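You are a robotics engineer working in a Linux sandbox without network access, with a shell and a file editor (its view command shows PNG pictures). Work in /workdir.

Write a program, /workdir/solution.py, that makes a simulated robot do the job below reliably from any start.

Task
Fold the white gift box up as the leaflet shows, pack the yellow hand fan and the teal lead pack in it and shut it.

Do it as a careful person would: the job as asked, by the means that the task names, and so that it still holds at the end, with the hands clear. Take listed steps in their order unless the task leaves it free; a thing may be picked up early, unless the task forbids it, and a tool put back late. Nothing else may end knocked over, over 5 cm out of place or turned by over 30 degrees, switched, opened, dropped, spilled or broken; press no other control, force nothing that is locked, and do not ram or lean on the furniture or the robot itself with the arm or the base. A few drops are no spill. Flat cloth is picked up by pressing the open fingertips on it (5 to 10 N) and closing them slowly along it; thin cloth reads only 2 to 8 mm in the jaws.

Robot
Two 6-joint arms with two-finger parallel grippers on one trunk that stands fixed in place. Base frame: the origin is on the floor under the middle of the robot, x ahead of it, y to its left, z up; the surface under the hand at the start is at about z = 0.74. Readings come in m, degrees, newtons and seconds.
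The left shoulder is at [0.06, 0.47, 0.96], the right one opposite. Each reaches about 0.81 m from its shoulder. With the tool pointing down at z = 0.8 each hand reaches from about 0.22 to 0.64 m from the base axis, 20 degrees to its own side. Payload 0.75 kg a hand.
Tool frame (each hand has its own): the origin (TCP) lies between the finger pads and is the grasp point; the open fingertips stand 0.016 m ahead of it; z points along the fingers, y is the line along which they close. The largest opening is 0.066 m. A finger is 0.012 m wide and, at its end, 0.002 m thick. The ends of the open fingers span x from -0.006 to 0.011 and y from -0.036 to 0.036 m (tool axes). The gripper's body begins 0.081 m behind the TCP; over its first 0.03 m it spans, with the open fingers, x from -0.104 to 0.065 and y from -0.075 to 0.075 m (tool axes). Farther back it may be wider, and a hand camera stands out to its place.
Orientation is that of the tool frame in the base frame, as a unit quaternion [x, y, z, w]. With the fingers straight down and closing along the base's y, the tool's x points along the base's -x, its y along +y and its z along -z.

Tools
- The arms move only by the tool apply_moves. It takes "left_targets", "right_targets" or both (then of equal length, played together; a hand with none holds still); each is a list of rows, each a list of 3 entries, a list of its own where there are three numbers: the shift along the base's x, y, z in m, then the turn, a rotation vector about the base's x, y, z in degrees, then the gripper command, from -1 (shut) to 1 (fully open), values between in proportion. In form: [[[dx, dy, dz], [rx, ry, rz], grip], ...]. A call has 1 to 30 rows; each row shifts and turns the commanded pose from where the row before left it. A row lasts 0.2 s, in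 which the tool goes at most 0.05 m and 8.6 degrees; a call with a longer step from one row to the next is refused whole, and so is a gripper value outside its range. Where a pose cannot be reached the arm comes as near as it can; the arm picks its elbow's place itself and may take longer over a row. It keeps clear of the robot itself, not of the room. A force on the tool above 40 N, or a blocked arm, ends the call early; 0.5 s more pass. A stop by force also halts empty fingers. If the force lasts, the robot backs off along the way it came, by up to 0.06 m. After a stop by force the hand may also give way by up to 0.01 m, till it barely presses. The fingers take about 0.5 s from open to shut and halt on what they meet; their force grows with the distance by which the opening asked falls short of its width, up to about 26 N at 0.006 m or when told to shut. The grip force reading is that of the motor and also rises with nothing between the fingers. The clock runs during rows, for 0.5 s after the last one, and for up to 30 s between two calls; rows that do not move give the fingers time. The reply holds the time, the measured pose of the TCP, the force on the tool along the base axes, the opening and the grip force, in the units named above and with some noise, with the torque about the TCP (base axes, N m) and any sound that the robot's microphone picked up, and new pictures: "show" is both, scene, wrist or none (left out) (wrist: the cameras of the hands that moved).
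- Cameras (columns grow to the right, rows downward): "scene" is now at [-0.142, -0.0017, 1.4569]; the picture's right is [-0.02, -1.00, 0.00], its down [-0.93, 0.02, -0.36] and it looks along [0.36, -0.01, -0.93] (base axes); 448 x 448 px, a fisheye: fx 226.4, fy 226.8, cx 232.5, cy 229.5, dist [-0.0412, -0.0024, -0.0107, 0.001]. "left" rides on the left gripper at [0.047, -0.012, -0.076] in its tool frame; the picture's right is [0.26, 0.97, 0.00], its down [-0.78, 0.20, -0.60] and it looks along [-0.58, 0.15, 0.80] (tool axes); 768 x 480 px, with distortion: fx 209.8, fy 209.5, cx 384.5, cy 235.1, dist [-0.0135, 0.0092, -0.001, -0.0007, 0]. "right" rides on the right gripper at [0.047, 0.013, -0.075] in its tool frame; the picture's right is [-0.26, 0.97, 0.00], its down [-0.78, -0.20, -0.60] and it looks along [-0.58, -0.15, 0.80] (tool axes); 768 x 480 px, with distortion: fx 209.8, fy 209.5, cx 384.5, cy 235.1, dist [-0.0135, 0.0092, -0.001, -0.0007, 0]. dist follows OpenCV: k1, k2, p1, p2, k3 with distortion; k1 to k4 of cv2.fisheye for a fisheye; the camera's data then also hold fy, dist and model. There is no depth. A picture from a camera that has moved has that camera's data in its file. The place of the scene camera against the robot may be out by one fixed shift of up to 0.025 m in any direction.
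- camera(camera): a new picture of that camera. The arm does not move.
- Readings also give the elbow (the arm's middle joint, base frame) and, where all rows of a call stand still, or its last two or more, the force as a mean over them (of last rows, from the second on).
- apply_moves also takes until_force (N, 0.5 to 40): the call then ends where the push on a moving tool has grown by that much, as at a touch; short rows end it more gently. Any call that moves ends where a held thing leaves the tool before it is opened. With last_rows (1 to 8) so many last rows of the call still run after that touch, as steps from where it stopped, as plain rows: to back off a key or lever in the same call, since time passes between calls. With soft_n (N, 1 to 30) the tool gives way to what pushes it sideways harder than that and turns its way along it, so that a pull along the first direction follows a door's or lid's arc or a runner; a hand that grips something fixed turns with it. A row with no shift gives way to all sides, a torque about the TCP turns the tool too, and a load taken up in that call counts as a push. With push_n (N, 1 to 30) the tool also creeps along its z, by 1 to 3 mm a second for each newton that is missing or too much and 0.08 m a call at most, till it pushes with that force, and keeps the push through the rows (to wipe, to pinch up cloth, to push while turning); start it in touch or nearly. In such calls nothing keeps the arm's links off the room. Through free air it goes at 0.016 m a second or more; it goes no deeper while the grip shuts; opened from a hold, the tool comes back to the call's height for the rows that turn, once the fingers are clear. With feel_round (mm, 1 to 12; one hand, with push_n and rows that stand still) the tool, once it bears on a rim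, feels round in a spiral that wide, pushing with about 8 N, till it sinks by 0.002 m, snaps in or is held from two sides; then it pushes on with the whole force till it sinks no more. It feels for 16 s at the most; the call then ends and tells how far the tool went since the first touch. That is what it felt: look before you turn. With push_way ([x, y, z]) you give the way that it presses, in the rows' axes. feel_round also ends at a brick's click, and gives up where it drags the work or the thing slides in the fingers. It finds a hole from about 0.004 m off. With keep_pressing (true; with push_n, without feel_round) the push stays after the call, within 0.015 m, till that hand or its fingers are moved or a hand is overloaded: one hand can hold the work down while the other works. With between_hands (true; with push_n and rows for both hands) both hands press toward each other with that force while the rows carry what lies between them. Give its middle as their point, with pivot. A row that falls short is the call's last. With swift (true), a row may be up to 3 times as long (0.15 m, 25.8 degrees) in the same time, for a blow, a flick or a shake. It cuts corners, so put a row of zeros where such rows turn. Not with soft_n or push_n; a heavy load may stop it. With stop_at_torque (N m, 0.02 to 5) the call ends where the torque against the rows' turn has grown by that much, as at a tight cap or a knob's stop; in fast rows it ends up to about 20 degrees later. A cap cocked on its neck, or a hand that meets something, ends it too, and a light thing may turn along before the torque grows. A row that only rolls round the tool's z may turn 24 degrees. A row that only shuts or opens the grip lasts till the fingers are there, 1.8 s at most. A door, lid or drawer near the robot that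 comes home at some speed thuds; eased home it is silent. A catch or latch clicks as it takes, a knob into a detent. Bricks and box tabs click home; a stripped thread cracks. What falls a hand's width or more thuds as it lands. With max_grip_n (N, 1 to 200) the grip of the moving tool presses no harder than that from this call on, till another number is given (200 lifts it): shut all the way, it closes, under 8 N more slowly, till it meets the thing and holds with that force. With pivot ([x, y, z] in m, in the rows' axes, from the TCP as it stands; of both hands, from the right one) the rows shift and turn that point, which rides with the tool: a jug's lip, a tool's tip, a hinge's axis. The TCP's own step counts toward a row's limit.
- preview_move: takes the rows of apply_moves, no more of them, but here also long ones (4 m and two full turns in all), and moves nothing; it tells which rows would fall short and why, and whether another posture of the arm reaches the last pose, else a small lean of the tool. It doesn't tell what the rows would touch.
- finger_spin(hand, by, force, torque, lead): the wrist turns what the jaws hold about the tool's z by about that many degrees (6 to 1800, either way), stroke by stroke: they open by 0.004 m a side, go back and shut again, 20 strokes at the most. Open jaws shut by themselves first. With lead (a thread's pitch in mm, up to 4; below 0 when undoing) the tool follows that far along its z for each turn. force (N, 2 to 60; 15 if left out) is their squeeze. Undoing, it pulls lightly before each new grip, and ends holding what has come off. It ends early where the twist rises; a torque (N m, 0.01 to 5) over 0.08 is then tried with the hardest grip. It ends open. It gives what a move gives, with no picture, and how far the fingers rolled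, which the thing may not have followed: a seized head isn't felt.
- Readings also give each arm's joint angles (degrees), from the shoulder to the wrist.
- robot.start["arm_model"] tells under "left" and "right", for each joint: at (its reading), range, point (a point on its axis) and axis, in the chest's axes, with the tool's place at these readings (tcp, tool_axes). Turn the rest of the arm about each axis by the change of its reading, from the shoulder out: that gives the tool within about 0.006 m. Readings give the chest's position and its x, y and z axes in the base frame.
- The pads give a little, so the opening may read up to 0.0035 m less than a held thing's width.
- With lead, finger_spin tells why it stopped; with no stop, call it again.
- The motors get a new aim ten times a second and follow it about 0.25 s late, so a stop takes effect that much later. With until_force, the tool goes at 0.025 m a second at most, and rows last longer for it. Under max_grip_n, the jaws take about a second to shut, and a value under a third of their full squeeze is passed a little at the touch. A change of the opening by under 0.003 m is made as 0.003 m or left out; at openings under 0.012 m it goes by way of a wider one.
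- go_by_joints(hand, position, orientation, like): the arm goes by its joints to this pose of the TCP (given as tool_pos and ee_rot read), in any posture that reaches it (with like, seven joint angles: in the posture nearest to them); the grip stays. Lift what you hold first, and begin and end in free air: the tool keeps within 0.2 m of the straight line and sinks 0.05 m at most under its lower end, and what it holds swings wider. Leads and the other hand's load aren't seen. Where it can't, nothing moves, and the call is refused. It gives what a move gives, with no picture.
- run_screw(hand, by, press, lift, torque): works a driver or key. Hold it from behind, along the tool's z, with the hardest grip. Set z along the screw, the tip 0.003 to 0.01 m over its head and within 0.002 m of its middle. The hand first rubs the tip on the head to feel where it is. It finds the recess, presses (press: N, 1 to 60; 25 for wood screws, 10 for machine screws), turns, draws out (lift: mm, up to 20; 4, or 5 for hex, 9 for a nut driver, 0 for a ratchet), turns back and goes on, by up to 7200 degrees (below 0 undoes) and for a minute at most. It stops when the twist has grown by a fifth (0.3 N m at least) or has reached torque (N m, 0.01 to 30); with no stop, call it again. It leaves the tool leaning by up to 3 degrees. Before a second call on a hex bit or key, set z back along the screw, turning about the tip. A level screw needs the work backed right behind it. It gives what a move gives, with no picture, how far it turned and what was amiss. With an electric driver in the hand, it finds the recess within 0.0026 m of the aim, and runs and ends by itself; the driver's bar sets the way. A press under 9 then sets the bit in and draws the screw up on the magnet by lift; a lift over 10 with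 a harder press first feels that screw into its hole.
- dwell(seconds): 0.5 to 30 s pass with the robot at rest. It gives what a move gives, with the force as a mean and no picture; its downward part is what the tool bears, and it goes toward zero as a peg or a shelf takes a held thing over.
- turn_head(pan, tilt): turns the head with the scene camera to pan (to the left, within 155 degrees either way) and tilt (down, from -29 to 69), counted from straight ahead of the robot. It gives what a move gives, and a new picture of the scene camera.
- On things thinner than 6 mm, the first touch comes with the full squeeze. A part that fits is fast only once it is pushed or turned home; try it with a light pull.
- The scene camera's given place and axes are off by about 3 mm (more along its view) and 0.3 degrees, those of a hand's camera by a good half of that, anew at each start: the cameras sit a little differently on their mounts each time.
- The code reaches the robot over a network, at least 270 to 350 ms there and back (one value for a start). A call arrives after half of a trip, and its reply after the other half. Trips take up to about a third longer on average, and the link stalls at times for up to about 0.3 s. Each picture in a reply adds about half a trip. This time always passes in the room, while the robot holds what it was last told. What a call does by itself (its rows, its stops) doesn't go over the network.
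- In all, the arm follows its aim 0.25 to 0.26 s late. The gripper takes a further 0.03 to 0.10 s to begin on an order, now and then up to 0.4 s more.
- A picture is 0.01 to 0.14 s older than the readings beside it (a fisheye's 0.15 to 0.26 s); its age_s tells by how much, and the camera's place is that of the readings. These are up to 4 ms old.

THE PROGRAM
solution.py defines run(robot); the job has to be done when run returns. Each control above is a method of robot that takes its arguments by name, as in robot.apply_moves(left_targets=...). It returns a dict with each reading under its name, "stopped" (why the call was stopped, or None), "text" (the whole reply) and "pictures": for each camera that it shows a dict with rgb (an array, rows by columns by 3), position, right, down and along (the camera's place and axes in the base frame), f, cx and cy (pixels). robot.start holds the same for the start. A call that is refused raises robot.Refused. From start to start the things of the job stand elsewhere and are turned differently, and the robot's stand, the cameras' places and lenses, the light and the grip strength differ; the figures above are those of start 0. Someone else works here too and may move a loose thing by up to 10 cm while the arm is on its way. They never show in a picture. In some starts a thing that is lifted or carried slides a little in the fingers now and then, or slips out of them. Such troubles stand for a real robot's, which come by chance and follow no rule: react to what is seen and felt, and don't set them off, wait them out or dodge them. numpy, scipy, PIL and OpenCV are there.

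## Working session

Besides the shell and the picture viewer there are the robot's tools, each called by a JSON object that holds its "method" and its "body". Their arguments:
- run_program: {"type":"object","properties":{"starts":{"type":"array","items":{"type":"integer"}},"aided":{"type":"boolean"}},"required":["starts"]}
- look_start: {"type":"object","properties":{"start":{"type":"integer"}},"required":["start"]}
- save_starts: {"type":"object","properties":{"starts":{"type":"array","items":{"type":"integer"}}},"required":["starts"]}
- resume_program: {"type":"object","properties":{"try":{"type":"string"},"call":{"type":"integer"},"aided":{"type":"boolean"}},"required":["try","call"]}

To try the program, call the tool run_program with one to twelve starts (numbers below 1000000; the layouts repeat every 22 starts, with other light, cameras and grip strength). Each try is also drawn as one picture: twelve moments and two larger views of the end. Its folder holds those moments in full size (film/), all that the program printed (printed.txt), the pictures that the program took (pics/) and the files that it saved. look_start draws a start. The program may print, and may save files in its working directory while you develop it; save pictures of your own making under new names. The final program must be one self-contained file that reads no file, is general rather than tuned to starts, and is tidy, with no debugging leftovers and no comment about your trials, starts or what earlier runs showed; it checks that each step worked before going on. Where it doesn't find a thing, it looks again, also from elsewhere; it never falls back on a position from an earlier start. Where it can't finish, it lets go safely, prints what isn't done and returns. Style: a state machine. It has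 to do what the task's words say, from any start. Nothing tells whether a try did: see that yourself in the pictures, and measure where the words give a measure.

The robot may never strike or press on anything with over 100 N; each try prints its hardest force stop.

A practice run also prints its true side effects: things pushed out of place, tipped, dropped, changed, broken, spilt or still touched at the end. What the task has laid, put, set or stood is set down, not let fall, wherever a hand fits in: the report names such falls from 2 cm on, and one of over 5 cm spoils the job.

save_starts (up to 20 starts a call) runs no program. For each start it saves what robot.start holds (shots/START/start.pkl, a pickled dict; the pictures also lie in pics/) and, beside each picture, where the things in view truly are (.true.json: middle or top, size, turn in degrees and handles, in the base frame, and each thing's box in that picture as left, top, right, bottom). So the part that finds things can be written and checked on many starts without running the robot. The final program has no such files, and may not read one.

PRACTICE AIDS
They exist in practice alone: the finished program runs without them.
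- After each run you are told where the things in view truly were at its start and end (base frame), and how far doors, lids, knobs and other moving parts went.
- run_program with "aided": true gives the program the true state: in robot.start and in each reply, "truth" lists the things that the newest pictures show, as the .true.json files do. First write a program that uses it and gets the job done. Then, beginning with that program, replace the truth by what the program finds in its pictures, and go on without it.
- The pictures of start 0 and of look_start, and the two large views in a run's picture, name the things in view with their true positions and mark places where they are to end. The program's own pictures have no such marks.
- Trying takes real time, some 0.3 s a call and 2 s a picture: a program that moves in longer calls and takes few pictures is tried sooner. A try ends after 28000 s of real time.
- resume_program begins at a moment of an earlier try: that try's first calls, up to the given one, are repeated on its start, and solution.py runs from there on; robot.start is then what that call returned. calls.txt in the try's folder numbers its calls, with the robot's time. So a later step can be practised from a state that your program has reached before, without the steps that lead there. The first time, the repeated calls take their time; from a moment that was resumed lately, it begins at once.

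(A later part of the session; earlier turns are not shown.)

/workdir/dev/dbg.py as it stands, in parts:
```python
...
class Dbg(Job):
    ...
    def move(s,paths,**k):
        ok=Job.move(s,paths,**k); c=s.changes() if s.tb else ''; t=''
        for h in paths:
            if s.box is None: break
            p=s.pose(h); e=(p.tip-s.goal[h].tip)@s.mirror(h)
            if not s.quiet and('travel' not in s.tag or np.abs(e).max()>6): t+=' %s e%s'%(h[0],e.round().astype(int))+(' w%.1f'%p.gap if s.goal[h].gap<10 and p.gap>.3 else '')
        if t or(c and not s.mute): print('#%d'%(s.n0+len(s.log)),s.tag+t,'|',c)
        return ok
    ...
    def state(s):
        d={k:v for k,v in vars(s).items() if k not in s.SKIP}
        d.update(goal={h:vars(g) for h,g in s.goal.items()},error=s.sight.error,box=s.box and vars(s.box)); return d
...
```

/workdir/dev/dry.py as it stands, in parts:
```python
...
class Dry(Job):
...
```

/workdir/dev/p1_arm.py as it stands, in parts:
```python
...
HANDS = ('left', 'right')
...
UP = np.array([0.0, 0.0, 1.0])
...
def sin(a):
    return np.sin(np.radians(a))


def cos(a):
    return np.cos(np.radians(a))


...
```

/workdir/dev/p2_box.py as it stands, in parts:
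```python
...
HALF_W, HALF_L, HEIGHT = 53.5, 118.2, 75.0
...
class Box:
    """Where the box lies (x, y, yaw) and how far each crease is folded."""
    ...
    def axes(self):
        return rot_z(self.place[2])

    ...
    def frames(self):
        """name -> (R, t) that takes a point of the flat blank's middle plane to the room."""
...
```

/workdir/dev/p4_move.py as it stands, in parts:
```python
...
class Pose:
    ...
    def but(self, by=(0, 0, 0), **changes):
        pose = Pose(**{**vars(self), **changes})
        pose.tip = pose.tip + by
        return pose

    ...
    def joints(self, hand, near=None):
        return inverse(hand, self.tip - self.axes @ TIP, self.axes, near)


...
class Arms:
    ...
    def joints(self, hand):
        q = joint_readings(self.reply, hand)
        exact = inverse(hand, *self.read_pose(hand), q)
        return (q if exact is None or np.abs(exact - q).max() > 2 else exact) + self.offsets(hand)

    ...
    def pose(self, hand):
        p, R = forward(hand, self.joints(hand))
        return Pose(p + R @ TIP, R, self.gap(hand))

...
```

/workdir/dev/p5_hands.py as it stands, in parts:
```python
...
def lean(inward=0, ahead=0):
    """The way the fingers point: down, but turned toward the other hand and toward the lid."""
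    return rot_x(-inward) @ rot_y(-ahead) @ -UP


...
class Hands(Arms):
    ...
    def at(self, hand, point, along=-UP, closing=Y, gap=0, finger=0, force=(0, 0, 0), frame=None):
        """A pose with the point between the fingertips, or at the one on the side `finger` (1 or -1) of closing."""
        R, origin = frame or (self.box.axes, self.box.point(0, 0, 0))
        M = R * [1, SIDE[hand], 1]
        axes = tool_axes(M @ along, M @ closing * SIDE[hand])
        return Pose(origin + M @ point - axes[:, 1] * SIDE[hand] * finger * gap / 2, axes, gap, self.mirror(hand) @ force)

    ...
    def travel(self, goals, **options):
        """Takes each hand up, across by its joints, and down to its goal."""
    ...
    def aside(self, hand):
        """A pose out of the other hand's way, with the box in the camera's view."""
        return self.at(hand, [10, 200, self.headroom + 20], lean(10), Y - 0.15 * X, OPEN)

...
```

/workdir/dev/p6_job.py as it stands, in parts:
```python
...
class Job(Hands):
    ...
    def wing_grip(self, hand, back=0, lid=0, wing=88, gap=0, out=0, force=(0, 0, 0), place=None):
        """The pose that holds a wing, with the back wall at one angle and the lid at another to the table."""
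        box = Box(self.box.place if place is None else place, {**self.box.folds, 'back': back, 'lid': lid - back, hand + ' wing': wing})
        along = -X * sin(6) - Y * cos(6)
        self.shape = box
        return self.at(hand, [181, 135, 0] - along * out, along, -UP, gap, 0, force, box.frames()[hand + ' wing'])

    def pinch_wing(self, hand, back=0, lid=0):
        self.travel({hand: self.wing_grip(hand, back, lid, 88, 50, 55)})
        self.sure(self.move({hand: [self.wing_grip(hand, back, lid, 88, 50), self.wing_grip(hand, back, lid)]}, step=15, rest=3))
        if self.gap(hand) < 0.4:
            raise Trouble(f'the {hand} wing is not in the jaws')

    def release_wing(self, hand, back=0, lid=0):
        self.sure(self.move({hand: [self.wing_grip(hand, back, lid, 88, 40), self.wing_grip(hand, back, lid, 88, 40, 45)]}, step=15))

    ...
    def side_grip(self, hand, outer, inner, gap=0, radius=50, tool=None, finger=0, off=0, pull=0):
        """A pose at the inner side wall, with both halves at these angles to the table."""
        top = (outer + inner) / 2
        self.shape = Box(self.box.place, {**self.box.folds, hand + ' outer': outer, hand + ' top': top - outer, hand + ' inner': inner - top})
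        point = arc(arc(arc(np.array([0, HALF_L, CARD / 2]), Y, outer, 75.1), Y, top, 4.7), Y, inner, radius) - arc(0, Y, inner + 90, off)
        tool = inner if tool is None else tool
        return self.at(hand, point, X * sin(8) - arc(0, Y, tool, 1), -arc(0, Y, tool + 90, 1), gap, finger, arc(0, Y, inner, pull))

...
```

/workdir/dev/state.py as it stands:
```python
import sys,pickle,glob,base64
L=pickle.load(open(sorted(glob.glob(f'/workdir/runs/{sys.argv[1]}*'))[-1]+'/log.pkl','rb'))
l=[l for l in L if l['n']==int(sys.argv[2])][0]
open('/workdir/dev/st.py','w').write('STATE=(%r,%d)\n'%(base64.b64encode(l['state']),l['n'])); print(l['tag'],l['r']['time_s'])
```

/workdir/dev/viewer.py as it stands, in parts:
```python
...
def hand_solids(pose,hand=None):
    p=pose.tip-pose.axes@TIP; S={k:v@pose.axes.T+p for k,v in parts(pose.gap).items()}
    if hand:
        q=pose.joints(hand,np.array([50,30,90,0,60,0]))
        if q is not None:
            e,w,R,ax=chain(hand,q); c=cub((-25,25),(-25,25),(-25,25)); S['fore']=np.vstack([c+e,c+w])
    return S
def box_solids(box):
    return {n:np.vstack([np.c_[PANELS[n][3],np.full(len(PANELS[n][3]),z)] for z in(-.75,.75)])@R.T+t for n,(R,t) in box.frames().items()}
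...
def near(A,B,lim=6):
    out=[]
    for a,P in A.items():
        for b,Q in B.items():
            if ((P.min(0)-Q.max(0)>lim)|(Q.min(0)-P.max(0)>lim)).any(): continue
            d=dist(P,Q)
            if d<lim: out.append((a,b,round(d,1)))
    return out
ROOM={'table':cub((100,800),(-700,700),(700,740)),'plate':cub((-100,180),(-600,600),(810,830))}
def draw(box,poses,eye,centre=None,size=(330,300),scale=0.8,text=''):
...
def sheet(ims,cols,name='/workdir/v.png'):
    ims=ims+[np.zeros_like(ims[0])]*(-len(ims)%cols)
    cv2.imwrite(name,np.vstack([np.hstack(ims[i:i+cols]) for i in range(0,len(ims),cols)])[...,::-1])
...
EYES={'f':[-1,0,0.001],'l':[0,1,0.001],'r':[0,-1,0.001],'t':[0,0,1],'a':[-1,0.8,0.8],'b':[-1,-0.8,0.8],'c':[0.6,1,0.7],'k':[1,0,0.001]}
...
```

{"method": "resume_program", "body": {"try": "029_start2", "call": 112, "aided": true}}

```text
start 2: the program ran to its end; ended at 327 s after 8 calls; force stops 0; side effects: gift box is still touched; gift box left inner is still touched; picture: runs/031_start2/film.png
truly, at the start (base frame, m): white gift box middle [0.312, 0.018, 0.741], turned -86.0 degrees; yellow hand fan middle [0.448, 0.446, 0.774], turned -15.0 degrees; white gift box inside top [0.316, 0.018, 0.742], turned -86.0 degrees; teal lead pack middle [0.44, -0.285, 0.751], turned -155.0 degrees; white gift box left back ear middle [0.393, 0.163, 0.741], turned to 0.0 degrees (shut 90.0, open 0.0); white gift box left lid wing middle [0.484, 0.167, 0.741], turned to 0.0 degrees (shut 90.0, open 0.0); white gift box left inner wall middle [0.298, 0.253, 0.741], turned to 0.0 degrees (shut 90.0, open 0.0); white gift box right outer wall middle [0.322, -0.138, 0.741], turned to -0.0 degrees (shut 90.0, open 0.0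); white gift box right back ear middle [0.41, -0.116, 0.741], turned to 0.0 degrees (shut 90.0, open 0.0); white gift box left wall top middle [0.3, 0.214, 0.741], turned to 0.0 degrees (shut 90.0, open 0.0); white gift box back wall middle [0.403, 0.024, 0.741], turned to -0.0 degrees (shut 90.0, open 0.0); white gift box right wall top middle [0.324, -0.177, 0.741], turned to 0.0 degrees (shut 90.0, open 0.0); white gift box left outer wall middle [0.303, 0.174, 0.741], turned to -0.0 degrees (shut 90.0, open 0.0); white gift box right front ear middle [0.232, -0.127, 0.741], turned to -0.0 degrees (shut 90.0, open 0.0); white gift box front wall middle [0.222, 0.013, 0.741], turned to -0.0 degrees (shut 90.0, open 0.0); white gift box right inner wall middle [0.327, -0.216, 0.741], turned to 0.0 degrees (shut 90.0, open 0.0)
truly, at the end (base frame, m): white gift box middle [0.374, -0.002, 0.741], turned -86.0 degrees; yellow hand fan middle [0.448, 0.446, 0.774], turned -15.0 degrees; white gift box inside top [0.378, -0.002, 0.742], turned -86.0 degrees; teal lead pack middle [0.441, -0.286, 0.751], turned -156.0 degrees; white gift box left outer wall middle [0.366, 0.116, 0.779], turned to 89.9 degrees (shut 90.0, open 0.0); white gift box left inner wall middle [0.367, 0.104, 0.783], turned to 119.5 degrees (shut 90.0, open 0.0); white gift box left front ear middle [0.322, 0.111, 0.783], turned to 89.5 degrees (shut 90.0, open 0.0); white gift box left wall top middle [0.366, 0.114, 0.818], turned to 47.0 degrees (shut 90.0, open 0.0); white gift box left back ear middle [0.414, 0.117, 0.784], turned to 89.5 degrees (shut 90.0, open 0.0); white gift box right back ear middle [0.432, -0.12, 0.783], turned to 76.1 degrees (shut 90.0, open 0.0); white gift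 box right front ear middle [0.337, -0.13, 0.782], turned to 68.6 degrees (shut 90.0, open 0.0); white gift box front wall middle [0.308, -0.007, 0.776], turned to 68.9 degrees (shut 90.0, open 0.0); white gift box back wall middle [0.445, 0.003, 0.775], turned to 63.4 degrees (shut 90.0, open 0.0); white gift box right outer wall middle [0.385, -0.158, 0.741], turned to 0.4 degrees (shut 90.0, open 0.0); white gift box right wall top middle [0.388, -0.197, 0.742], turned to -0.1 degrees (shut 90.0, open 0.0); white gift box lid middle [0.513, 0.007, 0.798], turned to -74.4 degrees (shut 90.0, open 0.0)
truly, parts that move: white gift box left back ear turns from 90 (shut) to 0 (open) degrees: 0 at the start, 0 to 90 on the way, 89.5 at the end; white gift box left lid wing turns from 90 (shut) to 0 (open) degrees: 0 at the start, 0 to 87.9 on the way, 87.9 at the end; white gift box left inner wall turns from 90 (shut) to 0 (open) degrees: 0 at the start, 0 to 127.8 on the way, 119.5 at the end; white gift box right outer wall turns from 90 (shut) to 0 (open) degrees: -0 at the start, -0 to 0.4 on the way, 0.4 at the end; white gift box right back ear turns from 90 (shut) to 0 (open) degrees: 0 at the start, 0 to 76.1 on the way, 76.1 at the end; white gift box left wall top turns from 90 (shut) to 0 (open) degrees: 0 at the start, 0 to 55.7 on the way, 47 at the end; white gift box back wall turns from 90 (shut) to 0 (open) degrees: -0 at the start, -0 to 63.4 on the way, 63.4 at the end; white gift box right wall top turns from 90 (shut) to 0 (open) degrees: 0 at the start, -0.1 to 0 on the way, -0.1 at the end
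#113  l e[ 1  0 -1] w11.8 | lt=46
#114  l e[ 0  4 -6] w5.5 | lt=52
[ 0.9 -1.3 -9.4] [-2.6, 5.8, 9.3] 16.3
#115  l e[-1  4 -7] w5.5 | lt=54
[  0.4  -1.  -12.7] [4.1, 0.4, 14.6] 10.1
#116  l e[ -4   4 -14] w6.0 | 
[ -0.6   0.4 -13.7] [8.9, -8.3, 11.4] 9.3
#117  l e[ -8   4 -19] w6.0 | li=125
[ -1.8   2.2 -14.1] [11.1, -12.6, 10.8] 9.6
#118  l e[-14   4 -24] w6.0 | box=(374,-2,4.0,0) front=69
[ -1.9   2.8 -17.9] [8.3, -10.6, 9.4] 9.6
#119  l e[0 0 0] w5.7 | lt=56
#120  l e[0 0 0] | li=120 lt=47
real 26 (374, -2, 4.0, 0) back=63 front=69 lbe=90 lfe=90 li=120 lo=90 lt=47 lw=88 lid=-74 rbe=76 rfe=69 rw=81
```

```bash
cd /workdir/dev; cat > t3.py <<'E'
import sys
exec(open('/workdir/dev/dry.py').read().split("if __name__=='__main__':\n    a=sys")[0])
m=Dry((376,-2,4)); m.box.folds.update({'back':85,'front':85,'lid':-74,'left wing':88,'right wing':81,'left outer':90,'left top':53,'left inner':127,'left back ear':90,'left front ear':90,'right back ear':76,'right front ear':69})
L=m.at('left',[25,116,40],X*sin(0)-UP,Y,8)
ims=[]
for inward,ahead in((45,25),(55,25),(40,35)):
    al=lean(inward,ahead); R=m.at('right',[-40,-114,80],al,np.cross(al,-Y)*-1 if 0 else -X)
    P={'left':L,'right':R}; S={h:hand_solids(P[h],h) for h in HANDS}
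    print(inward,ahead,R.joints('right'),L.joints('left'),near(S['left'],S['right'],25),near(S['right'],box_solids(m.box),5),near(S['right'],ROOM,22),near(S['left'],box_solids(m.box),5))
    ims+=[draw(m.box,P,m.box.axes@EYES[e]) for e in 'flt']
sheet(ims,3)
E
python3 t3.py
```

```text
45 25 [  66.6   40.7   89.   -87.     4.6 -112. ] [46.6 38.8 83.5 -0.  57.6 50.6] [('rail', 'rail', 15.6), ('cam', 'f+1', 4.7), ('cam', 'f-1', 23.7)] [('f+1', 'left top', 1.1), ('f+1', 'left inner', 0.7), ('f-1', 'front', 4.7), ('f-1', 'left front ear', 4.6), ('f-1', 'left outer', 4.5), ('f-1', 'left top', 0.3), ('f-1', 'left inner', 0.0), ('d405', 'front', 4.1)] [] [('f+1', 'left back ear', 3.2), ('f+1', 'left outer', 1.0), ('f+1', 'left top', 3.3), ('f+1', 'left inner', 4.8), ('f-1', 'left back ear', 3.2), ('f-1', 'left wing', 4.7), ('f-1', 'left top', 4.0), ('f-1', 'left inner', 1.7), ('d405', 'left wing', 0.0)]
55 25 [  65.4   41.5   94.3 -176.5   14.5  -19.4] [46.6 38.8 83.5 -0.  57.6 50.6] [('rail', 'rail', 17.1), ('cam', 'f+1', 6.6), ('cam', 'f-1', 24.8)] [('f+1', 'left front ear', 4.8), ('f+1', 'left top', 1.1), ('f+1', 'left inner', 0.5), ('f-1', 'front', 0.9), ('f-1', 'left front ear', 3.9), ('f-1', 'left outer', 4.4), ('f-1', 'left top', 0.3), ('f-1', 'left inner', 0.0), ('d405', 'front', 3.2)] [] [('f+1', 'left back ear', 3.2), ('f+1', 'left outer', 1.0), ('f+1', 'left top', 3.3), ('f+1', 'left inner', 4.8), ('f-1', 'left back ear', 3.2), ('f-1', 'left wing', 4.7), ('f-1', 'left top', 4.0), ('f-1', 'left inner', 1.7), ('d405', 'left wing', 0.0)]
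40 35 [  71.4   42.3   86.4  -81.8   19.3 -116.8] [46.6 38.8 83.5 -0.  57.6 50.6] [('cam', 'f+1', 12.2)] [('f+1', 'left top', 1.1), ('f+1', 'left inner', 0.8), ('f-1', 'front', 3.5), ('f-1', 'left front ear', 4.6), ('f-1', 'left outer', 4.2), ('f-1', 'left top', 0.0), ('f-1', 'left inner', 0.0)] [] [('f+1', 'left back ear', 3.2), ('f+1', 'left outer', 1.0), ('f+1', 'left top', 3.3), ('f+1', 'left inner', 4.8), ('f-1', 'left back ear', 3.2), ('f-1', 'left wing', 4.7), ('f-1', 'left top', 4.0), ('f-1', 'left inner', 1.7), ('d405', 'left wing', 0.0)]
```

View /workdir/v.png

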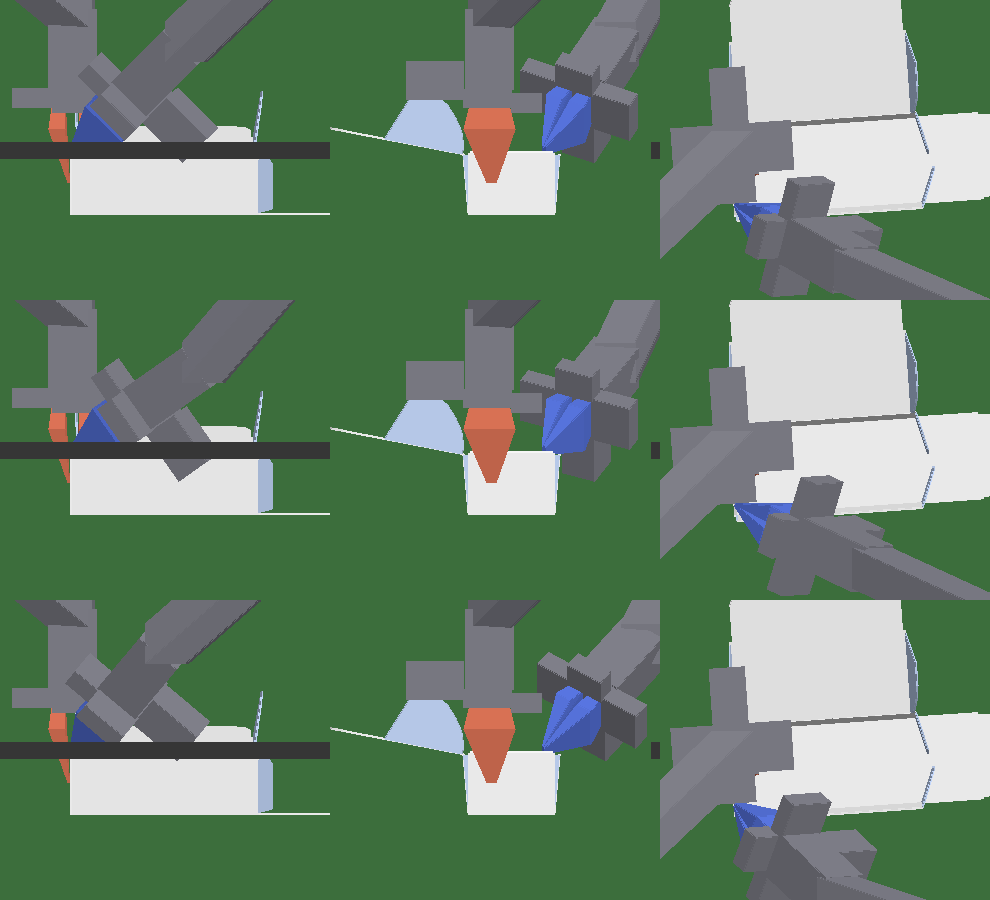

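```bash
cd /workdir/dev; cat > b3.py <<'E'
def body(m):
    m.quiet=False; h='left'; o='right'
    p=m.goal[h].but(force=(0,0,0))
    m.move({h:p.but(gap=0,force=-4*UP)},rest=4,show='wrist',max_grip_n=9)
    m.box.place=np.array(m.tb[:3],float)+m.gauge
    q=m.pose(o).but(gap=0)
    m.move({o:[q,q.but(15*UP),m.at(o,[0,90,120],lean(10),-X),m.at(o,[-20,150,175],lean(10),-X)]})
    m.travel({o:m.aside(o)},rest=1,show='wrist')
    m.pinch_wing(o,64,-10)
    m.move({o:[m.wing_grip(o,b,l) for b,l in((75,-5),(88,0),(98,3))]},step=8,rest=2,show='both')
    m.release_wing(o,90,0)
    m.travel({o:m.at(o,[-95,75,60],lean(10,10),-X)})
    m.move({o:m.at(o,[-46,75,60],lean(10,10),-X)},step=8,rest=2,show='both')
    m.move({o:m.at(o,[-75,75,60],lean(10,10),-X)},step=8,rest=2,show='both')
    m.move({h:p.but(gap=14)},rest=4,show='wrist')
    m.move({h:p.but(gap=0)},rest=4,show='wrist')
    m.move({h:p.but(gap=40)},rest=5,show='wrist')
E
cd ..; ./mk p1_arm.py p2_box.py p3_see.py p4_move.py p5_hands.py p6_job.py st.py dbg.py b3.py
```

```text
(no output)
```

{"method": "resume_program", "body": {"try": "029_start2", "call": 112, "aided": true}}

```text
start 2: the program ran to its end; ended at 320 s after 3 calls; force stops 0; side effects: gift box left side is still touched; gift box left inner is still touched; picture: runs/032_start2/film.png
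truly, at the start (base frame, m): white gift box middle [0.312, 0.018, 0.741], turned -86.0 degrees; yellow hand fan middle [0.448, 0.446, 0.774], turned -15.0 degrees; white gift box inside top [0.316, 0.018, 0.742], turned -86.0 degrees; teal lead pack middle [0.44, -0.285, 0.751], turned -155.0 degrees; white gift box left back ear middle [0.393, 0.163, 0.741], turned to 0.0 degrees (shut 90.0, open 0.0); white gift box left lid wing middle [0.484, 0.167, 0.741], turned to 0.0 degrees (shut 90.0, open 0.0); white gift box left inner wall middle [0.298, 0.253, 0.741], turned to 0.0 degrees (shut 90.0, open 0.0); white gift box right outer wall middle [0.322, -0.138, 0.741], turned to -0.0 degrees (shut 90.0, open 0.0); white gift box right back ear middle [0.41, -0.116, 0.741], turned to 0.0 degrees (shut 90.0, open 0.0); white gift box left wall top middle [0.3, 0.214, 0.741], turned to 0.0 degrees (shut 90.0, open 0.0); white gift box back wall middle [0.403, 0.024, 0.741], turned to -0.0 degrees (shut 90.0, open 0.0); white gift box right wall top middle [0.324, -0.177, 0.741], turned to 0.0 degrees (shut 90.0, open 0.0); white gift box left outer wall middle [0.303, 0.174, 0.741], turned to -0.0 degrees (shut 90.0, open 0.0); white gift box right front ear middle [0.232, -0.127, 0.741], turned to -0.0 degrees (shut 90.0, open 0.0); white gift box front wall middle [0.222, 0.013, 0.741], turned to -0.0 degrees (shut 90.0, open 0.0); white gift box right inner wall middle [0.327, -0.216, 0.741], turned to 0.0 degrees (shut 90.0, open 0.0)
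truly, at the end (base frame, m): white gift box middle [0.375, -0.003, 0.741], turned -86.0 degrees; yellow hand fan middle [0.448, 0.446, 0.774], turned -15.0 degrees; white gift box inside top [0.379, -0.003, 0.742], turned -86.0 degrees; teal lead pack middle [0.441, -0.286, 0.751], turned -156.0 degrees; white gift box left inner wall middle [0.367, 0.111, 0.782], turned to 125.5 degrees (shut 90.0, open 0.0); white gift box left outer wall middle [0.367, 0.115, 0.779], turned to 90.3 degrees (shut 90.0, open 0.0); white gift box left wall top middle [0.367, 0.113, 0.817], turned to 54.1 degrees (shut 90.0, open 0.0); white gift box left back ear middle [0.415, 0.116, 0.784], turned to 89.9 degrees (shut 90.0, open 0.0); white gift box left front ear middle [0.323, 0.11, 0.783], turned to 89.9 degrees (shut 90.0, open 0.0); white gift box back wall middle [0.445, 0.002, 0.775], turned to 63.4 degrees (shut 90.0, open 0.0); white gift box front wall middle [0.308, -0.007, 0.776], turned to 69.4 degrees (shut 90.0, open 0.0); white gift box left lid wing middle [0.511, 0.117, 0.826], turned to 87.9 degrees (shut 90.0, open 0.0); white gift box lid middle [0.513, 0.006, 0.798], turned to -74.4 degrees (shut 90.0, open 0.0); white gift box right back ear middle [0.432, -0.121, 0.783], turned to 76.1 degrees (shut 90.0, open 0.0); white gift box right front ear middle [0.338, -0.13, 0.782], turned to 68.6 degrees (shut 90.0, open 0.0); white gift box right lid wing middle [0.526, -0.108, 0.826], turned to 80.8 degrees (shut 90.0, open 0.0)
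truly, parts that move: white gift box left back ear turns from 90 (shut) to 0 (open) degrees: 0 at the start, 0 to 90 on the way, 89.9 at the end; white gift box left lid wing turns from 90 (shut) to 0 (open) degrees: 0 at the start, 0 to 87.9 on the way, 87.9 at the end; white gift box left inner wall turns from 90 (shut) to 0 (open) degrees: 0 at the start, 0 to 127 on the way, 125.5 at the end; white gift box right outer wall turns from 90 (shut) to 0 (open) degrees: -0 at the start, -0 to 0.4 on the way, 0.4 at the end; white gift box right back ear turns from 90 (shut) to 0 (open) degrees: 0 at the start, 0 to 76.1 on the way, 76.1 at the end; white gift box left wall top turns from 90 (shut) to 0 (open) degrees: 0 at the start, 0 to 54.1 on the way, 54.1 at the end; white gift box back wall turns from 90 (shut) to 0 (open) degrees: -0 at the start, -0 to 63.4 on the way, 63.4 at the end; white gift box right wall top turns from 90 (shut) to 0 (open) degrees: 0 at the start, -0.1 to 0 on the way, -0.1 at the end
#113  l e[ 1  2 -2] w8.8 | lt=49
#114  r e[1 0 0] | box=(375,-3,4.0,0) lt=53
#115 travel | front=69
<run_path>.Trouble: the right hand cannot reach [ 496. -143.  902.] ['body:976', 'pinch_wing:780', 'travel:678', 'move:937', 'move:588', '_row:568']
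real 15 (375, -3, 4.0, 0) back=63 front=69 lbe=90 lfe=90 li=126 lo=90 lt=54 lw=88 lid=-74 rbe=76 rfe=69 rw=81
```

```bash
cd /workdir/dev; cat > b3.py <<'E'
def body(m):
    m.quiet=False; h='left'; o='right'
    p=m.goal[h].but(force=(0,0,0))
    m.move({h:p.but(gap=0,force=-4*UP)},rest=4,show='wrist',max_grip_n=9)
    m.box.place=np.array(m.tb[:3],float)+m.gauge
    q=m.pose(o).but(gap=0)
    m.move({o:[q,q.but(15*UP),m.at(o,[0,90,120],lean(10),-X),m.at(o,[-20,150,175],lean(10),-X)]})
    m.travel({o:m.aside(o)},rest=1,show='wrist')
    def grip(slant,gap=0,out=0,t=0):
        b=Box(m.box.place,{**m.box.folds,'back':slant,'right back ear':76})
        return m.at(o,np.array([HALF_W+49,149,0])+X*out,-X*cos(t)-Y*sin(t),-UP,gap,frame=b.frames()['right back ear'])
    m.travel({o:grip(64,36,45,-20)})
    m.move({o:[grip(64,36,0,-20),grip(64,0,0,-20)]},step=12,rest=3)
    m.move({o:[grip(a,0,0,-20+(a-64)*.6) for a in(75,88,100)]},step=8,rest=2,show='both')
    m.move({o:[grip(90,0,0,-4),grip(90,22,0,-4),grip(90,22,45,-4)]},step=12,rest=2,show='both')
    m.travel({o:m.at(o,[-100,75,60],lean(10,10),-X)})
    m.move({o:m.at(o,[-46,75,60],lean(10,10),-X)},step=8,rest=2,show='both')
    m.move({o:m.at(o,[-75,75,60],lean(10,10),-X)},step=8,rest=2,show='both')
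    m.move({h:p.but(gap=14)},rest=4,show='wrist')
    m.move({h:p.but(gap=0)},rest=4,show='wrist')
    m.move({h:p.but(gap=40)},rest=5,show='wrist')
E
cd ..; ./mk p1_arm.py p2_box.py p3_see.py p4_move.py p5_hands.py p6_job.py st.py dbg.py b3.py
```

```text
(no output)
```

{"method": "resume_program", "body": {"try": "029_start2", "call": 112, "aided": true}}

```text
start 2: the program ran to its end; ended at 320 s after 3 calls; force stops 0; side effects: gift box left side is still touched; gift box left inner is still touched; picture: runs/033_start2/film.png
truly, at the start (base frame, m): white gift box middle [0.312, 0.018, 0.741], turned -86.0 degrees; yellow hand fan middle [0.448, 0.446, 0.774], turned -15.0 degrees; white gift box inside top [0.316, 0.018, 0.742], turned -86.0 degrees; teal lead pack middle [0.44, -0.285, 0.751], turned -155.0 degrees; white gift box left back ear middle [0.393, 0.163, 0.741], turned to 0.0 degrees (shut 90.0, open 0.0); white gift box left lid wing middle [0.484, 0.167, 0.741], turned to 0.0 degrees (shut 90.0, open 0.0); white gift box left inner wall middle [0.298, 0.253, 0.741], turned to 0.0 degrees (shut 90.0, open 0.0); white gift box right outer wall middle [0.322, -0.138, 0.741], turned to -0.0 degrees (shut 90.0, open 0.0); white gift box right back ear middle [0.41, -0.116, 0.741], turned to 0.0 degrees (shut 90.0, open 0.0); white gift box left wall top middle [0.3, 0.214, 0.741], turned to 0.0 degrees (shut 90.0, open 0.0); white gift box back wall middle [0.403, 0.024, 0.741], turned to -0.0 degrees (shut 90.0, open 0.0); white gift box right wall top middle [0.324, -0.177, 0.741], turned to 0.0 degrees (shut 90.0, open 0.0); white gift box left outer wall middle [0.303, 0.174, 0.741], turned to -0.0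 degrees (shut 90.0, open 0.0); white gift box right front ear middle [0.232, -0.127, 0.741], turned to -0.0 degrees (shut 90.0, open 0.0); white gift box front wall middle [0.222, 0.013, 0.741], turned to -0.0 degrees (shut 90.0, open 0.0); white gift box right inner wall middle [0.327, -0.216, 0.741], turned to 0.0 degrees (shut 90.0, open 0.0)
truly, at the end (base frame, m): white gift box middle [0.375, -0.003, 0.741], turned -86.0 degrees; yellow hand fan middle [0.448, 0.446, 0.774], turned -15.0 degrees; white gift box inside top [0.379, -0.003, 0.742], turned -86.0 degrees; teal lead pack middle [0.441, -0.286, 0.751], turned -156.0 degrees; white gift box left inner wall middle [0.367, 0.111, 0.782], turned to 125.5 degrees (shut 90.0, open 0.0); white gift box left outer wall middle [0.367, 0.115, 0.779], turned to 90.3 degrees (shut 90.0, open 0.0); white gift box left wall top middle [0.367, 0.113, 0.817], turned to 54.1 degrees (shut 90.0, open 0.0); white gift box left back ear middle [0.415, 0.116, 0.784], turned to 89.9 degrees (shut 90.0, open 0.0); white gift box left front ear middle [0.323, 0.11, 0.783], turned to 89.9 degrees (shut 90.0, open 0.0); white gift box back wall middle [0.445, 0.002, 0.775], turned to 63.4 degrees (shut 90.0, open 0.0); white gift box front wall middle [0.308, -0.007, 0.776], turned to 69.4 degrees (shut 90.0, open 0.0); white gift box left lid wing middle [0.511, 0.117, 0.826], turned to 87.9 degrees (shut 90.0, open 0.0); white gift box lid middle [0.513, 0.006, 0.798], turned to -74.4 degrees (shut 90.0, open 0.0); white gift box right back ear middle [0.432, -0.121, 0.783], turned to 76.1 degrees (shut 90.0, open 0.0); white gift box right front ear middle [0.338, -0.13, 0.782], turned to 68.6 degrees (shut 90.0, open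 0.0); white gift box right lid wing middle [0.526, -0.108, 0.826], turned to 80.8 degrees (shut 90.0, open 0.0)
truly, parts that move: white gift box left back ear turns from 90 (shut) to 0 (open) degrees: 0 at the start, 0 to 90 on the way, 89.9 at the end; white gift box left lid wing turns from 90 (shut) to 0 (open) degrees: 0 at the start, 0 to 87.9 on the way, 87.9 at the end; white gift box left inner wall turns from 90 (shut) to 0 (open) degrees: 0 at the start, 0 to 127 on the way, 125.5 at the end; white gift box right outer wall turns from 90 (shut) to 0 (open) degrees: -0 at the start, -0 to 0.4 on the way, 0.4 at the end; white gift box right back ear turns from 90 (shut) to 0 (open) degrees: 0 at the start, 0 to 76.1 on the way, 76.1 at the end; white gift box left wall top turns from 90 (shut) to 0 (open) degrees: 0 at the start, 0 to 54.1 on the way, 54.1 at the end; white gift box back wall turns from 90 (shut) to 0 (open) degrees: -0 at the start, -0 to 63.4 on the way, 63.4 at the end; white gift box right wall top turns from 90 (shut) to 0 (open) degrees: 0 at the start, -0.1 to 0 on the way, -0.1 at the end
#113  l e[ 1  2 -2] w8.8 | lt=49
#114  r e[1 0 0] | box=(375,-3,4.0,0) lt=53
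#115 travel | front=69
<run_path>.Trouble: the right hand cannot reach [ 412. -160.  890.] ['body:979', 'travel:678', 'move:937', 'move:588', '_row:568']
real 15 (375, -3, 4.0, 0) back=63 front=69 lbe=90 lfe=90 li=126 lo=90 lt=54 lw=88 lid=-74 rbe=76 rfe=69 rw=81
```

```bash
cd /workdir/dev; sed -i 's/,-20)/,30)/g; s/-20+(a-64)\*.6/30-(a-64)*.6/; s/,-4)/,14)/g' b3.py; sed -i 's/force=14\*UP/force=-4*UP/' b3.py; grep -n "grip(" b3.py; cat > t3.py <<'E'
import sys
exec(open('/workdir/dev/dry.py').read().split("if __name__=='__main__':\n    a=sys")[0])
m=Dry((376,-2,4)); m.box.folds.update({'back':64,'front':70,'lid':-74,'left wing':88,'right wing':81,'left outer':90,'left top':53,'left inner':127,'left back ear':90,'left front ear':90,'right back ear':76,'right front ear':69})
m.headroom=175; m.tb=(376,-2,4); m.gauge=0
m.goal={'left':m.side_grip('left',90,263,14,50,90,-1,1),'right':m.at('right',[0,45,3],lean(10),-X)}; m.q={h:m.goal[h].joints(h) for h in HANDS}; m.shape=None
exec(open('/workdir/dev/b3.py').read()); body(m)
E
python3 t3.py
```

```text
9:    def grip(slant,gap=0,out=0,t=0):
12:    m.travel({o:grip(64,36,45,30)})
13:    m.move({o:[grip(64,36,0,30),grip(64,0,0,30)]},step=12,rest=3)
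14:    m.move({o:[grip(a,0,0,30-(a-64)*.6) for a in(75,88,100)]},step=8,rest=2,show='both')
15:    m.move({o:[grip(90,0,0,14),grip(90,22,0,14),grip(90,22,45,14)]},step=12,rest=2,show='both')
```

{"method": "resume_program", "body": {"try": "029_start2", "call": 112, "aided": true}}

```text
start 2: the program ran to its end; ended at 320 s after 3 calls; force stops 0; side effects: gift box left side is still touched; gift box left inner is still touched; picture: runs/034_start2/film.png
truly, at the start (base frame, m): white gift box middle [0.312, 0.018, 0.741], turned -86.0 degrees; yellow hand fan middle [0.448, 0.446, 0.774], turned -15.0 degrees; white gift box inside top [0.316, 0.018, 0.742], turned -86.0 degrees; teal lead pack middle [0.44, -0.285, 0.751], turned -155.0 degrees; white gift box left back ear middle [0.393, 0.163, 0.741], turned to 0.0 degrees (shut 90.0, open 0.0); white gift box left lid wing middle [0.484, 0.167, 0.741], turned to 0.0 degrees (shut 90.0, open 0.0); white gift box left inner wall middle [0.298, 0.253, 0.741], turned to 0.0 degrees (shut 90.0, open 0.0); white gift box right outer wall middle [0.322, -0.138, 0.741], turned to -0.0 degrees (shut 90.0, open 0.0); white gift box right back ear middle [0.41, -0.116, 0.741], turned to 0.0 degrees (shut 90.0, open 0.0); white gift box left wall top middle [0.3, 0.214, 0.741], turned to 0.0 degrees (shut 90.0, open 0.0); white gift box back wall middle [0.403, 0.024, 0.741], turned to -0.0 degrees (shut 90.0, open 0.0); white gift box right wall top middle [0.324, -0.177, 0.741], turned to 0.0 degrees (shut 90.0, open 0.0); white gift box left outer wall middle [0.303, 0.174, 0.741], turned to -0.0 degrees (shut 90.0, open 0.0); white gift box right front ear middle [0.232, -0.127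, 0.741], turned to -0.0 degrees (shut 90.0, open 0.0); white gift box front wall middle [0.222, 0.013, 0.741], turned to -0.0 degrees (shut 90.0, open 0.0); white gift box right inner wall middle [0.327, -0.216, 0.741], turned to 0.0 degrees (shut 90.0, open 0.0)
truly, at the end (base frame, m): white gift box middle [0.375, -0.003, 0.741], turned -86.0 degrees; yellow hand fan middle [0.448, 0.446, 0.774], turned -15.0 degrees; white gift box inside top [0.379, -0.003, 0.742], turned -86.0 degrees; teal lead pack middle [0.441, -0.286, 0.751], turned -156.0 degrees; white gift box left inner wall middle [0.367, 0.111, 0.782], turned to 125.5 degrees (shut 90.0, open 0.0); white gift box left outer wall middle [0.367, 0.115, 0.779], turned to 90.3 degrees (shut 90.0, open 0.0); white gift box left wall top middle [0.367, 0.113, 0.817], turned to 54.1 degrees (shut 90.0, open 0.0); white gift box left back ear middle [0.415, 0.116, 0.784], turned to 89.9 degrees (shut 90.0, open 0.0); white gift box left front ear middle [0.323, 0.11, 0.783], turned to 89.9 degrees (shut 90.0, open 0.0); white gift box back wall middle [0.445, 0.002, 0.775], turned to 63.4 degrees (shut 90.0, open 0.0); white gift box front wall middle [0.308, -0.007, 0.776], turned to 69.4 degrees (shut 90.0, open 0.0); white gift box left lid wing middle [0.511, 0.117, 0.826], turned to 87.9 degrees (shut 90.0, open 0.0); white gift box lid middle [0.513, 0.006, 0.798], turned to -74.4 degrees (shut 90.0, open 0.0); white gift box right back ear middle [0.432, -0.121, 0.783], turned to 76.0 degrees (shut 90.0, open 0.0); white gift box right front ear middle [0.338, -0.13, 0.782], turned to 68.6 degrees (shut 90.0, open 0.0); white gift box right lid wing middle [0.526, -0.108, 0.826], turned to 80.8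 degrees (shut 90.0, open 0.0)
truly, parts that move: white gift box left back ear turns from 90 (shut) to 0 (open) degrees: 0 at the start, 0 to 90 on the way, 89.9 at the end; white gift box left lid wing turns from 90 (shut) to 0 (open) degrees: 0 at the start, 0 to 87.9 on the way, 87.9 at the end; white gift box left inner wall turns from 90 (shut) to 0 (open) degrees: 0 at the start, 0 to 127 on the way, 125.5 at the end; white gift box right outer wall turns from 90 (shut) to 0 (open) degrees: -0 at the start, -0 to 0.4 on the way, 0.2 at the end; white gift box right back ear turns from 90 (shut) to 0 (open) degrees: 0 at the start, 0 to 76.1 on the way, 76 at the end; white gift box left wall top turns from 90 (shut) to 0 (open) degrees: 0 at the start, 0 to 54.1 on the way, 54.1 at the end; white gift box back wall turns from 90 (shut) to 0 (open) degrees: -0 at the start, -0 to 63.4 on the way, 63.4 at the end; white gift box right wall top turns from 90 (shut) to 0 (open) degrees: 0 at the start, -0.1 to 0 on the way, -0.1 at the end
#113  l e[ 1  2 -2] w8.5 | lt=49
#114  r e[1 0 0] | box=(375,-3,4.0,0) lt=53
#115 travel | front=69
<run_path>.Trouble: the right hand cannot reach [ 412. -160.  890.] ['body:979', 'travel:678', 'move:937', 'move:588', '_row:568']
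real 16 (375, -3, 4.0, 0) back=63 front=69 lbe=90 lfe=90 li=126 lo=90 lt=54 lw=88 lid=-74 rbe=76 rfe=69 rw=81
```

```bash
cd /workdir; cat > mr <<'E'
#!/bin/bash
# mr BODY [RUN CALL] : build with the debug harness, optionally from a saved moment
cd /workdir/dev; ST=""
if [ -n "$2" ]; then python3 state.py $2 $3; ST=st.py; fi
../mk p[1-9]_*.py $ST dbg.py $1.py
E
chmod +x mr; ./mr b3 029_start2 112; grep -c "grip(64,36,45,30)" solution.py
```

```text
roll_side 309.3
1
```

{"method": "resume_program", "body": {"try": "029_start2", "call": 112, "aided": true}}

```text
start 2: the program ran to its end; ended at 347 s after 13 calls; force stops 1, the hardest at 40 N; side effects: gift box front is still touched; gift box left inner is still touched; picture: runs/035_start2/film.png
truly, at the start (base frame, m): white gift box middle [0.312, 0.018, 0.741], turned -86.0 degrees; yellow hand fan middle [0.448, 0.446, 0.774], turned -15.0 degrees; white gift box inside top [0.316, 0.018, 0.742], turned -86.0 degrees; teal lead pack middle [0.44, -0.285, 0.751], turned -155.0 degrees; white gift box left back ear middle [0.393, 0.163, 0.741], turned to 0.0 degrees (shut 90.0, open 0.0); white gift box left lid wing middle [0.484, 0.167, 0.741], turned to 0.0 degrees (shut 90.0, open 0.0); white gift box left inner wall middle [0.298, 0.253, 0.741], turned to 0.0 degrees (shut 90.0, open 0.0); white gift box right outer wall middle [0.322, -0.138, 0.741], turned to -0.0 degrees (shut 90.0, open 0.0); white gift box right back ear middle [0.41, -0.116, 0.741], turned to 0.0 degrees (shut 90.0, open 0.0); white gift box left wall top middle [0.3, 0.214, 0.741], turned to 0.0 degrees (shut 90.0, open 0.0); white gift box back wall middle [0.403, 0.024, 0.741], turned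 to -0.0 degrees (shut 90.0, open 0.0); white gift box right wall top middle [0.324, -0.177, 0.741], turned to 0.0 degrees (shut 90.0, open 0.0); white gift box left outer wall middle [0.303, 0.174, 0.741], turned to -0.0 degrees (shut 90.0, open 0.0); white gift box right front ear middle [0.232, -0.127, 0.741], turned to -0.0 degrees (shut 90.0, open 0.0); white gift box front wall middle [0.222, 0.013, 0.741], turned to -0.0 degrees (shut 90.0, open 0.0); white gift box right inner wall middle [0.327, -0.216, 0.741], turned to 0.0 degrees (shut 90.0, open 0.0)
truly, at the end (base frame, m): white gift box middle [0.381, 0.002, 0.741], turned -87.0 degrees; yellow hand fan middle [0.448, 0.446, 0.774], turned -15.0 degrees; white gift box inside top [0.385, 0.002, 0.742], turned -87.0 degrees; teal lead pack middle [0.441, -0.286, 0.751], turned -156.0 degrees; white gift box left outer wall middle [0.375, 0.12, 0.779], turned to 89.6 degrees (shut 90.0, open 0.0); white gift box left inner wall middle [0.376, 0.105, 0.785], turned to 115.8 degrees (shut 90.0, open 0.0); white gift box left wall top middle [0.375, 0.119, 0.818], turned to 45.1 degrees (shut 90.0, open 0.0); white gift box left back ear middle [0.422, 0.12, 0.784], turned to 89.3 degrees (shut 90.0, open 0.0); white gift box left front ear middle [0.33, 0.115, 0.783], turned to 89.3 degrees (shut 90.0, open 0.0); white gift box front wall middle [0.314, -0.002, 0.776], turned to 68.4 degrees (shut 90.0, open 0.0); white gift box back wall middle [0.451, 0.005, 0.775], turned to 64.9 degrees (shut 90.0, open 0.0); white gift box right outer wall middle [0.39, -0.154, 0.741], turned to 0.1 degrees (shut 90.0, open 0.0); white gift box right back ear middle [0.436, -0.117, 0.783], turned to 76.1 degrees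 (shut 90.0, open 0.0); white gift box left lid wing middle [0.517, 0.12, 0.829], turned to 87.9 degrees (shut 90.0, open 0.0); white gift box lid middle [0.518, 0.009, 0.801], turned to -74.5 degrees (shut 90.0, open 0.0); white gift box right inner wall middle [0.394, -0.233, 0.741], turned to -0.1 degrees (shut 90.0, open 0.0)
truly, parts that move: white gift box left back ear turns from 90 (shut) to 0 (open) degrees: 0 at the start, 0 to 90 on the way, 89.3 at the end; white gift box left lid wing turns from 90 (shut) to 0 (open) degrees: 0 at the start, 0 to 87.9 on the way, 87.9 at the end; white gift box left inner wall turns from 90 (shut) to 0 (open) degrees: 0 at the start, 0 to 127 on the way, 115.8 at the end; white gift box right outer wall turns from 90 (shut) to 0 (open) degrees: -0 at the start, -0 to 0.4 on the way, 0.1 at the end; white gift box right back ear turns from 90 (shut) to 0 (open) degrees: 0 at the start, 0 to 79.1 on the way, 76.1 at the end; white gift box left wall top turns from 90 (shut) to 0 (open) degrees: 0 at the start, 0 to 55.3 on the way, 45.1 at the end; white gift box back wall turns from 90 (shut) to 0 (open) degrees: -0 at the start, -0 to 64.9 on the way, 64.9 at the end; white gift box right wall top turns from 90 (shut) to 0 (open) degrees: 0 at the start, -0.1 to 0 on the way, -0.1 at the end
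#113  l e[ 1  2 -2] w8.8 | lt=49
#114  r e[1 0 0] | box=(375,-3,4.0,0) lt=53
#115 travel | front=69
#116 travel | li=125
#117  r e[ 0  0 -1] w0.8 | lt=55
#118  r e[14  3 15] w2.5 | back=65 box=(366,-6,0.0,0) rbe=79
#119  r e[ 0  2 -1] | box=(365,-6,0.0,0) rbe=76
#120 travel r e[ 1  0 11] | box=(366,-6,0.0,0)
  !! 121 stopped in row 5 (right hand): the force on the tool passed its limit at 40 N (the readings are from after the stop); the commanded pose is now the measured one []
#121  r e[0 0 0] | box=(380,1,4.0,0)
#122  r e[-4 -3 11] | box=(380,2,4.0,0)
#123  l e[ 6  6 -3] | li=123 lt=51
#124  l e[ 8  7 -3] w5.5 | box=(381,2,3.0,0) li=125 lt=54
#125  l e[ 7  5 -3] | li=116 lt=45
real 54 (381, 2, 3.0, 0) back=65 front=68 lbe=89 lfe=89 li=116 lo=90 lt=45 lw=88 lid=-74 rbe=76 rfe=69 rw=81
```

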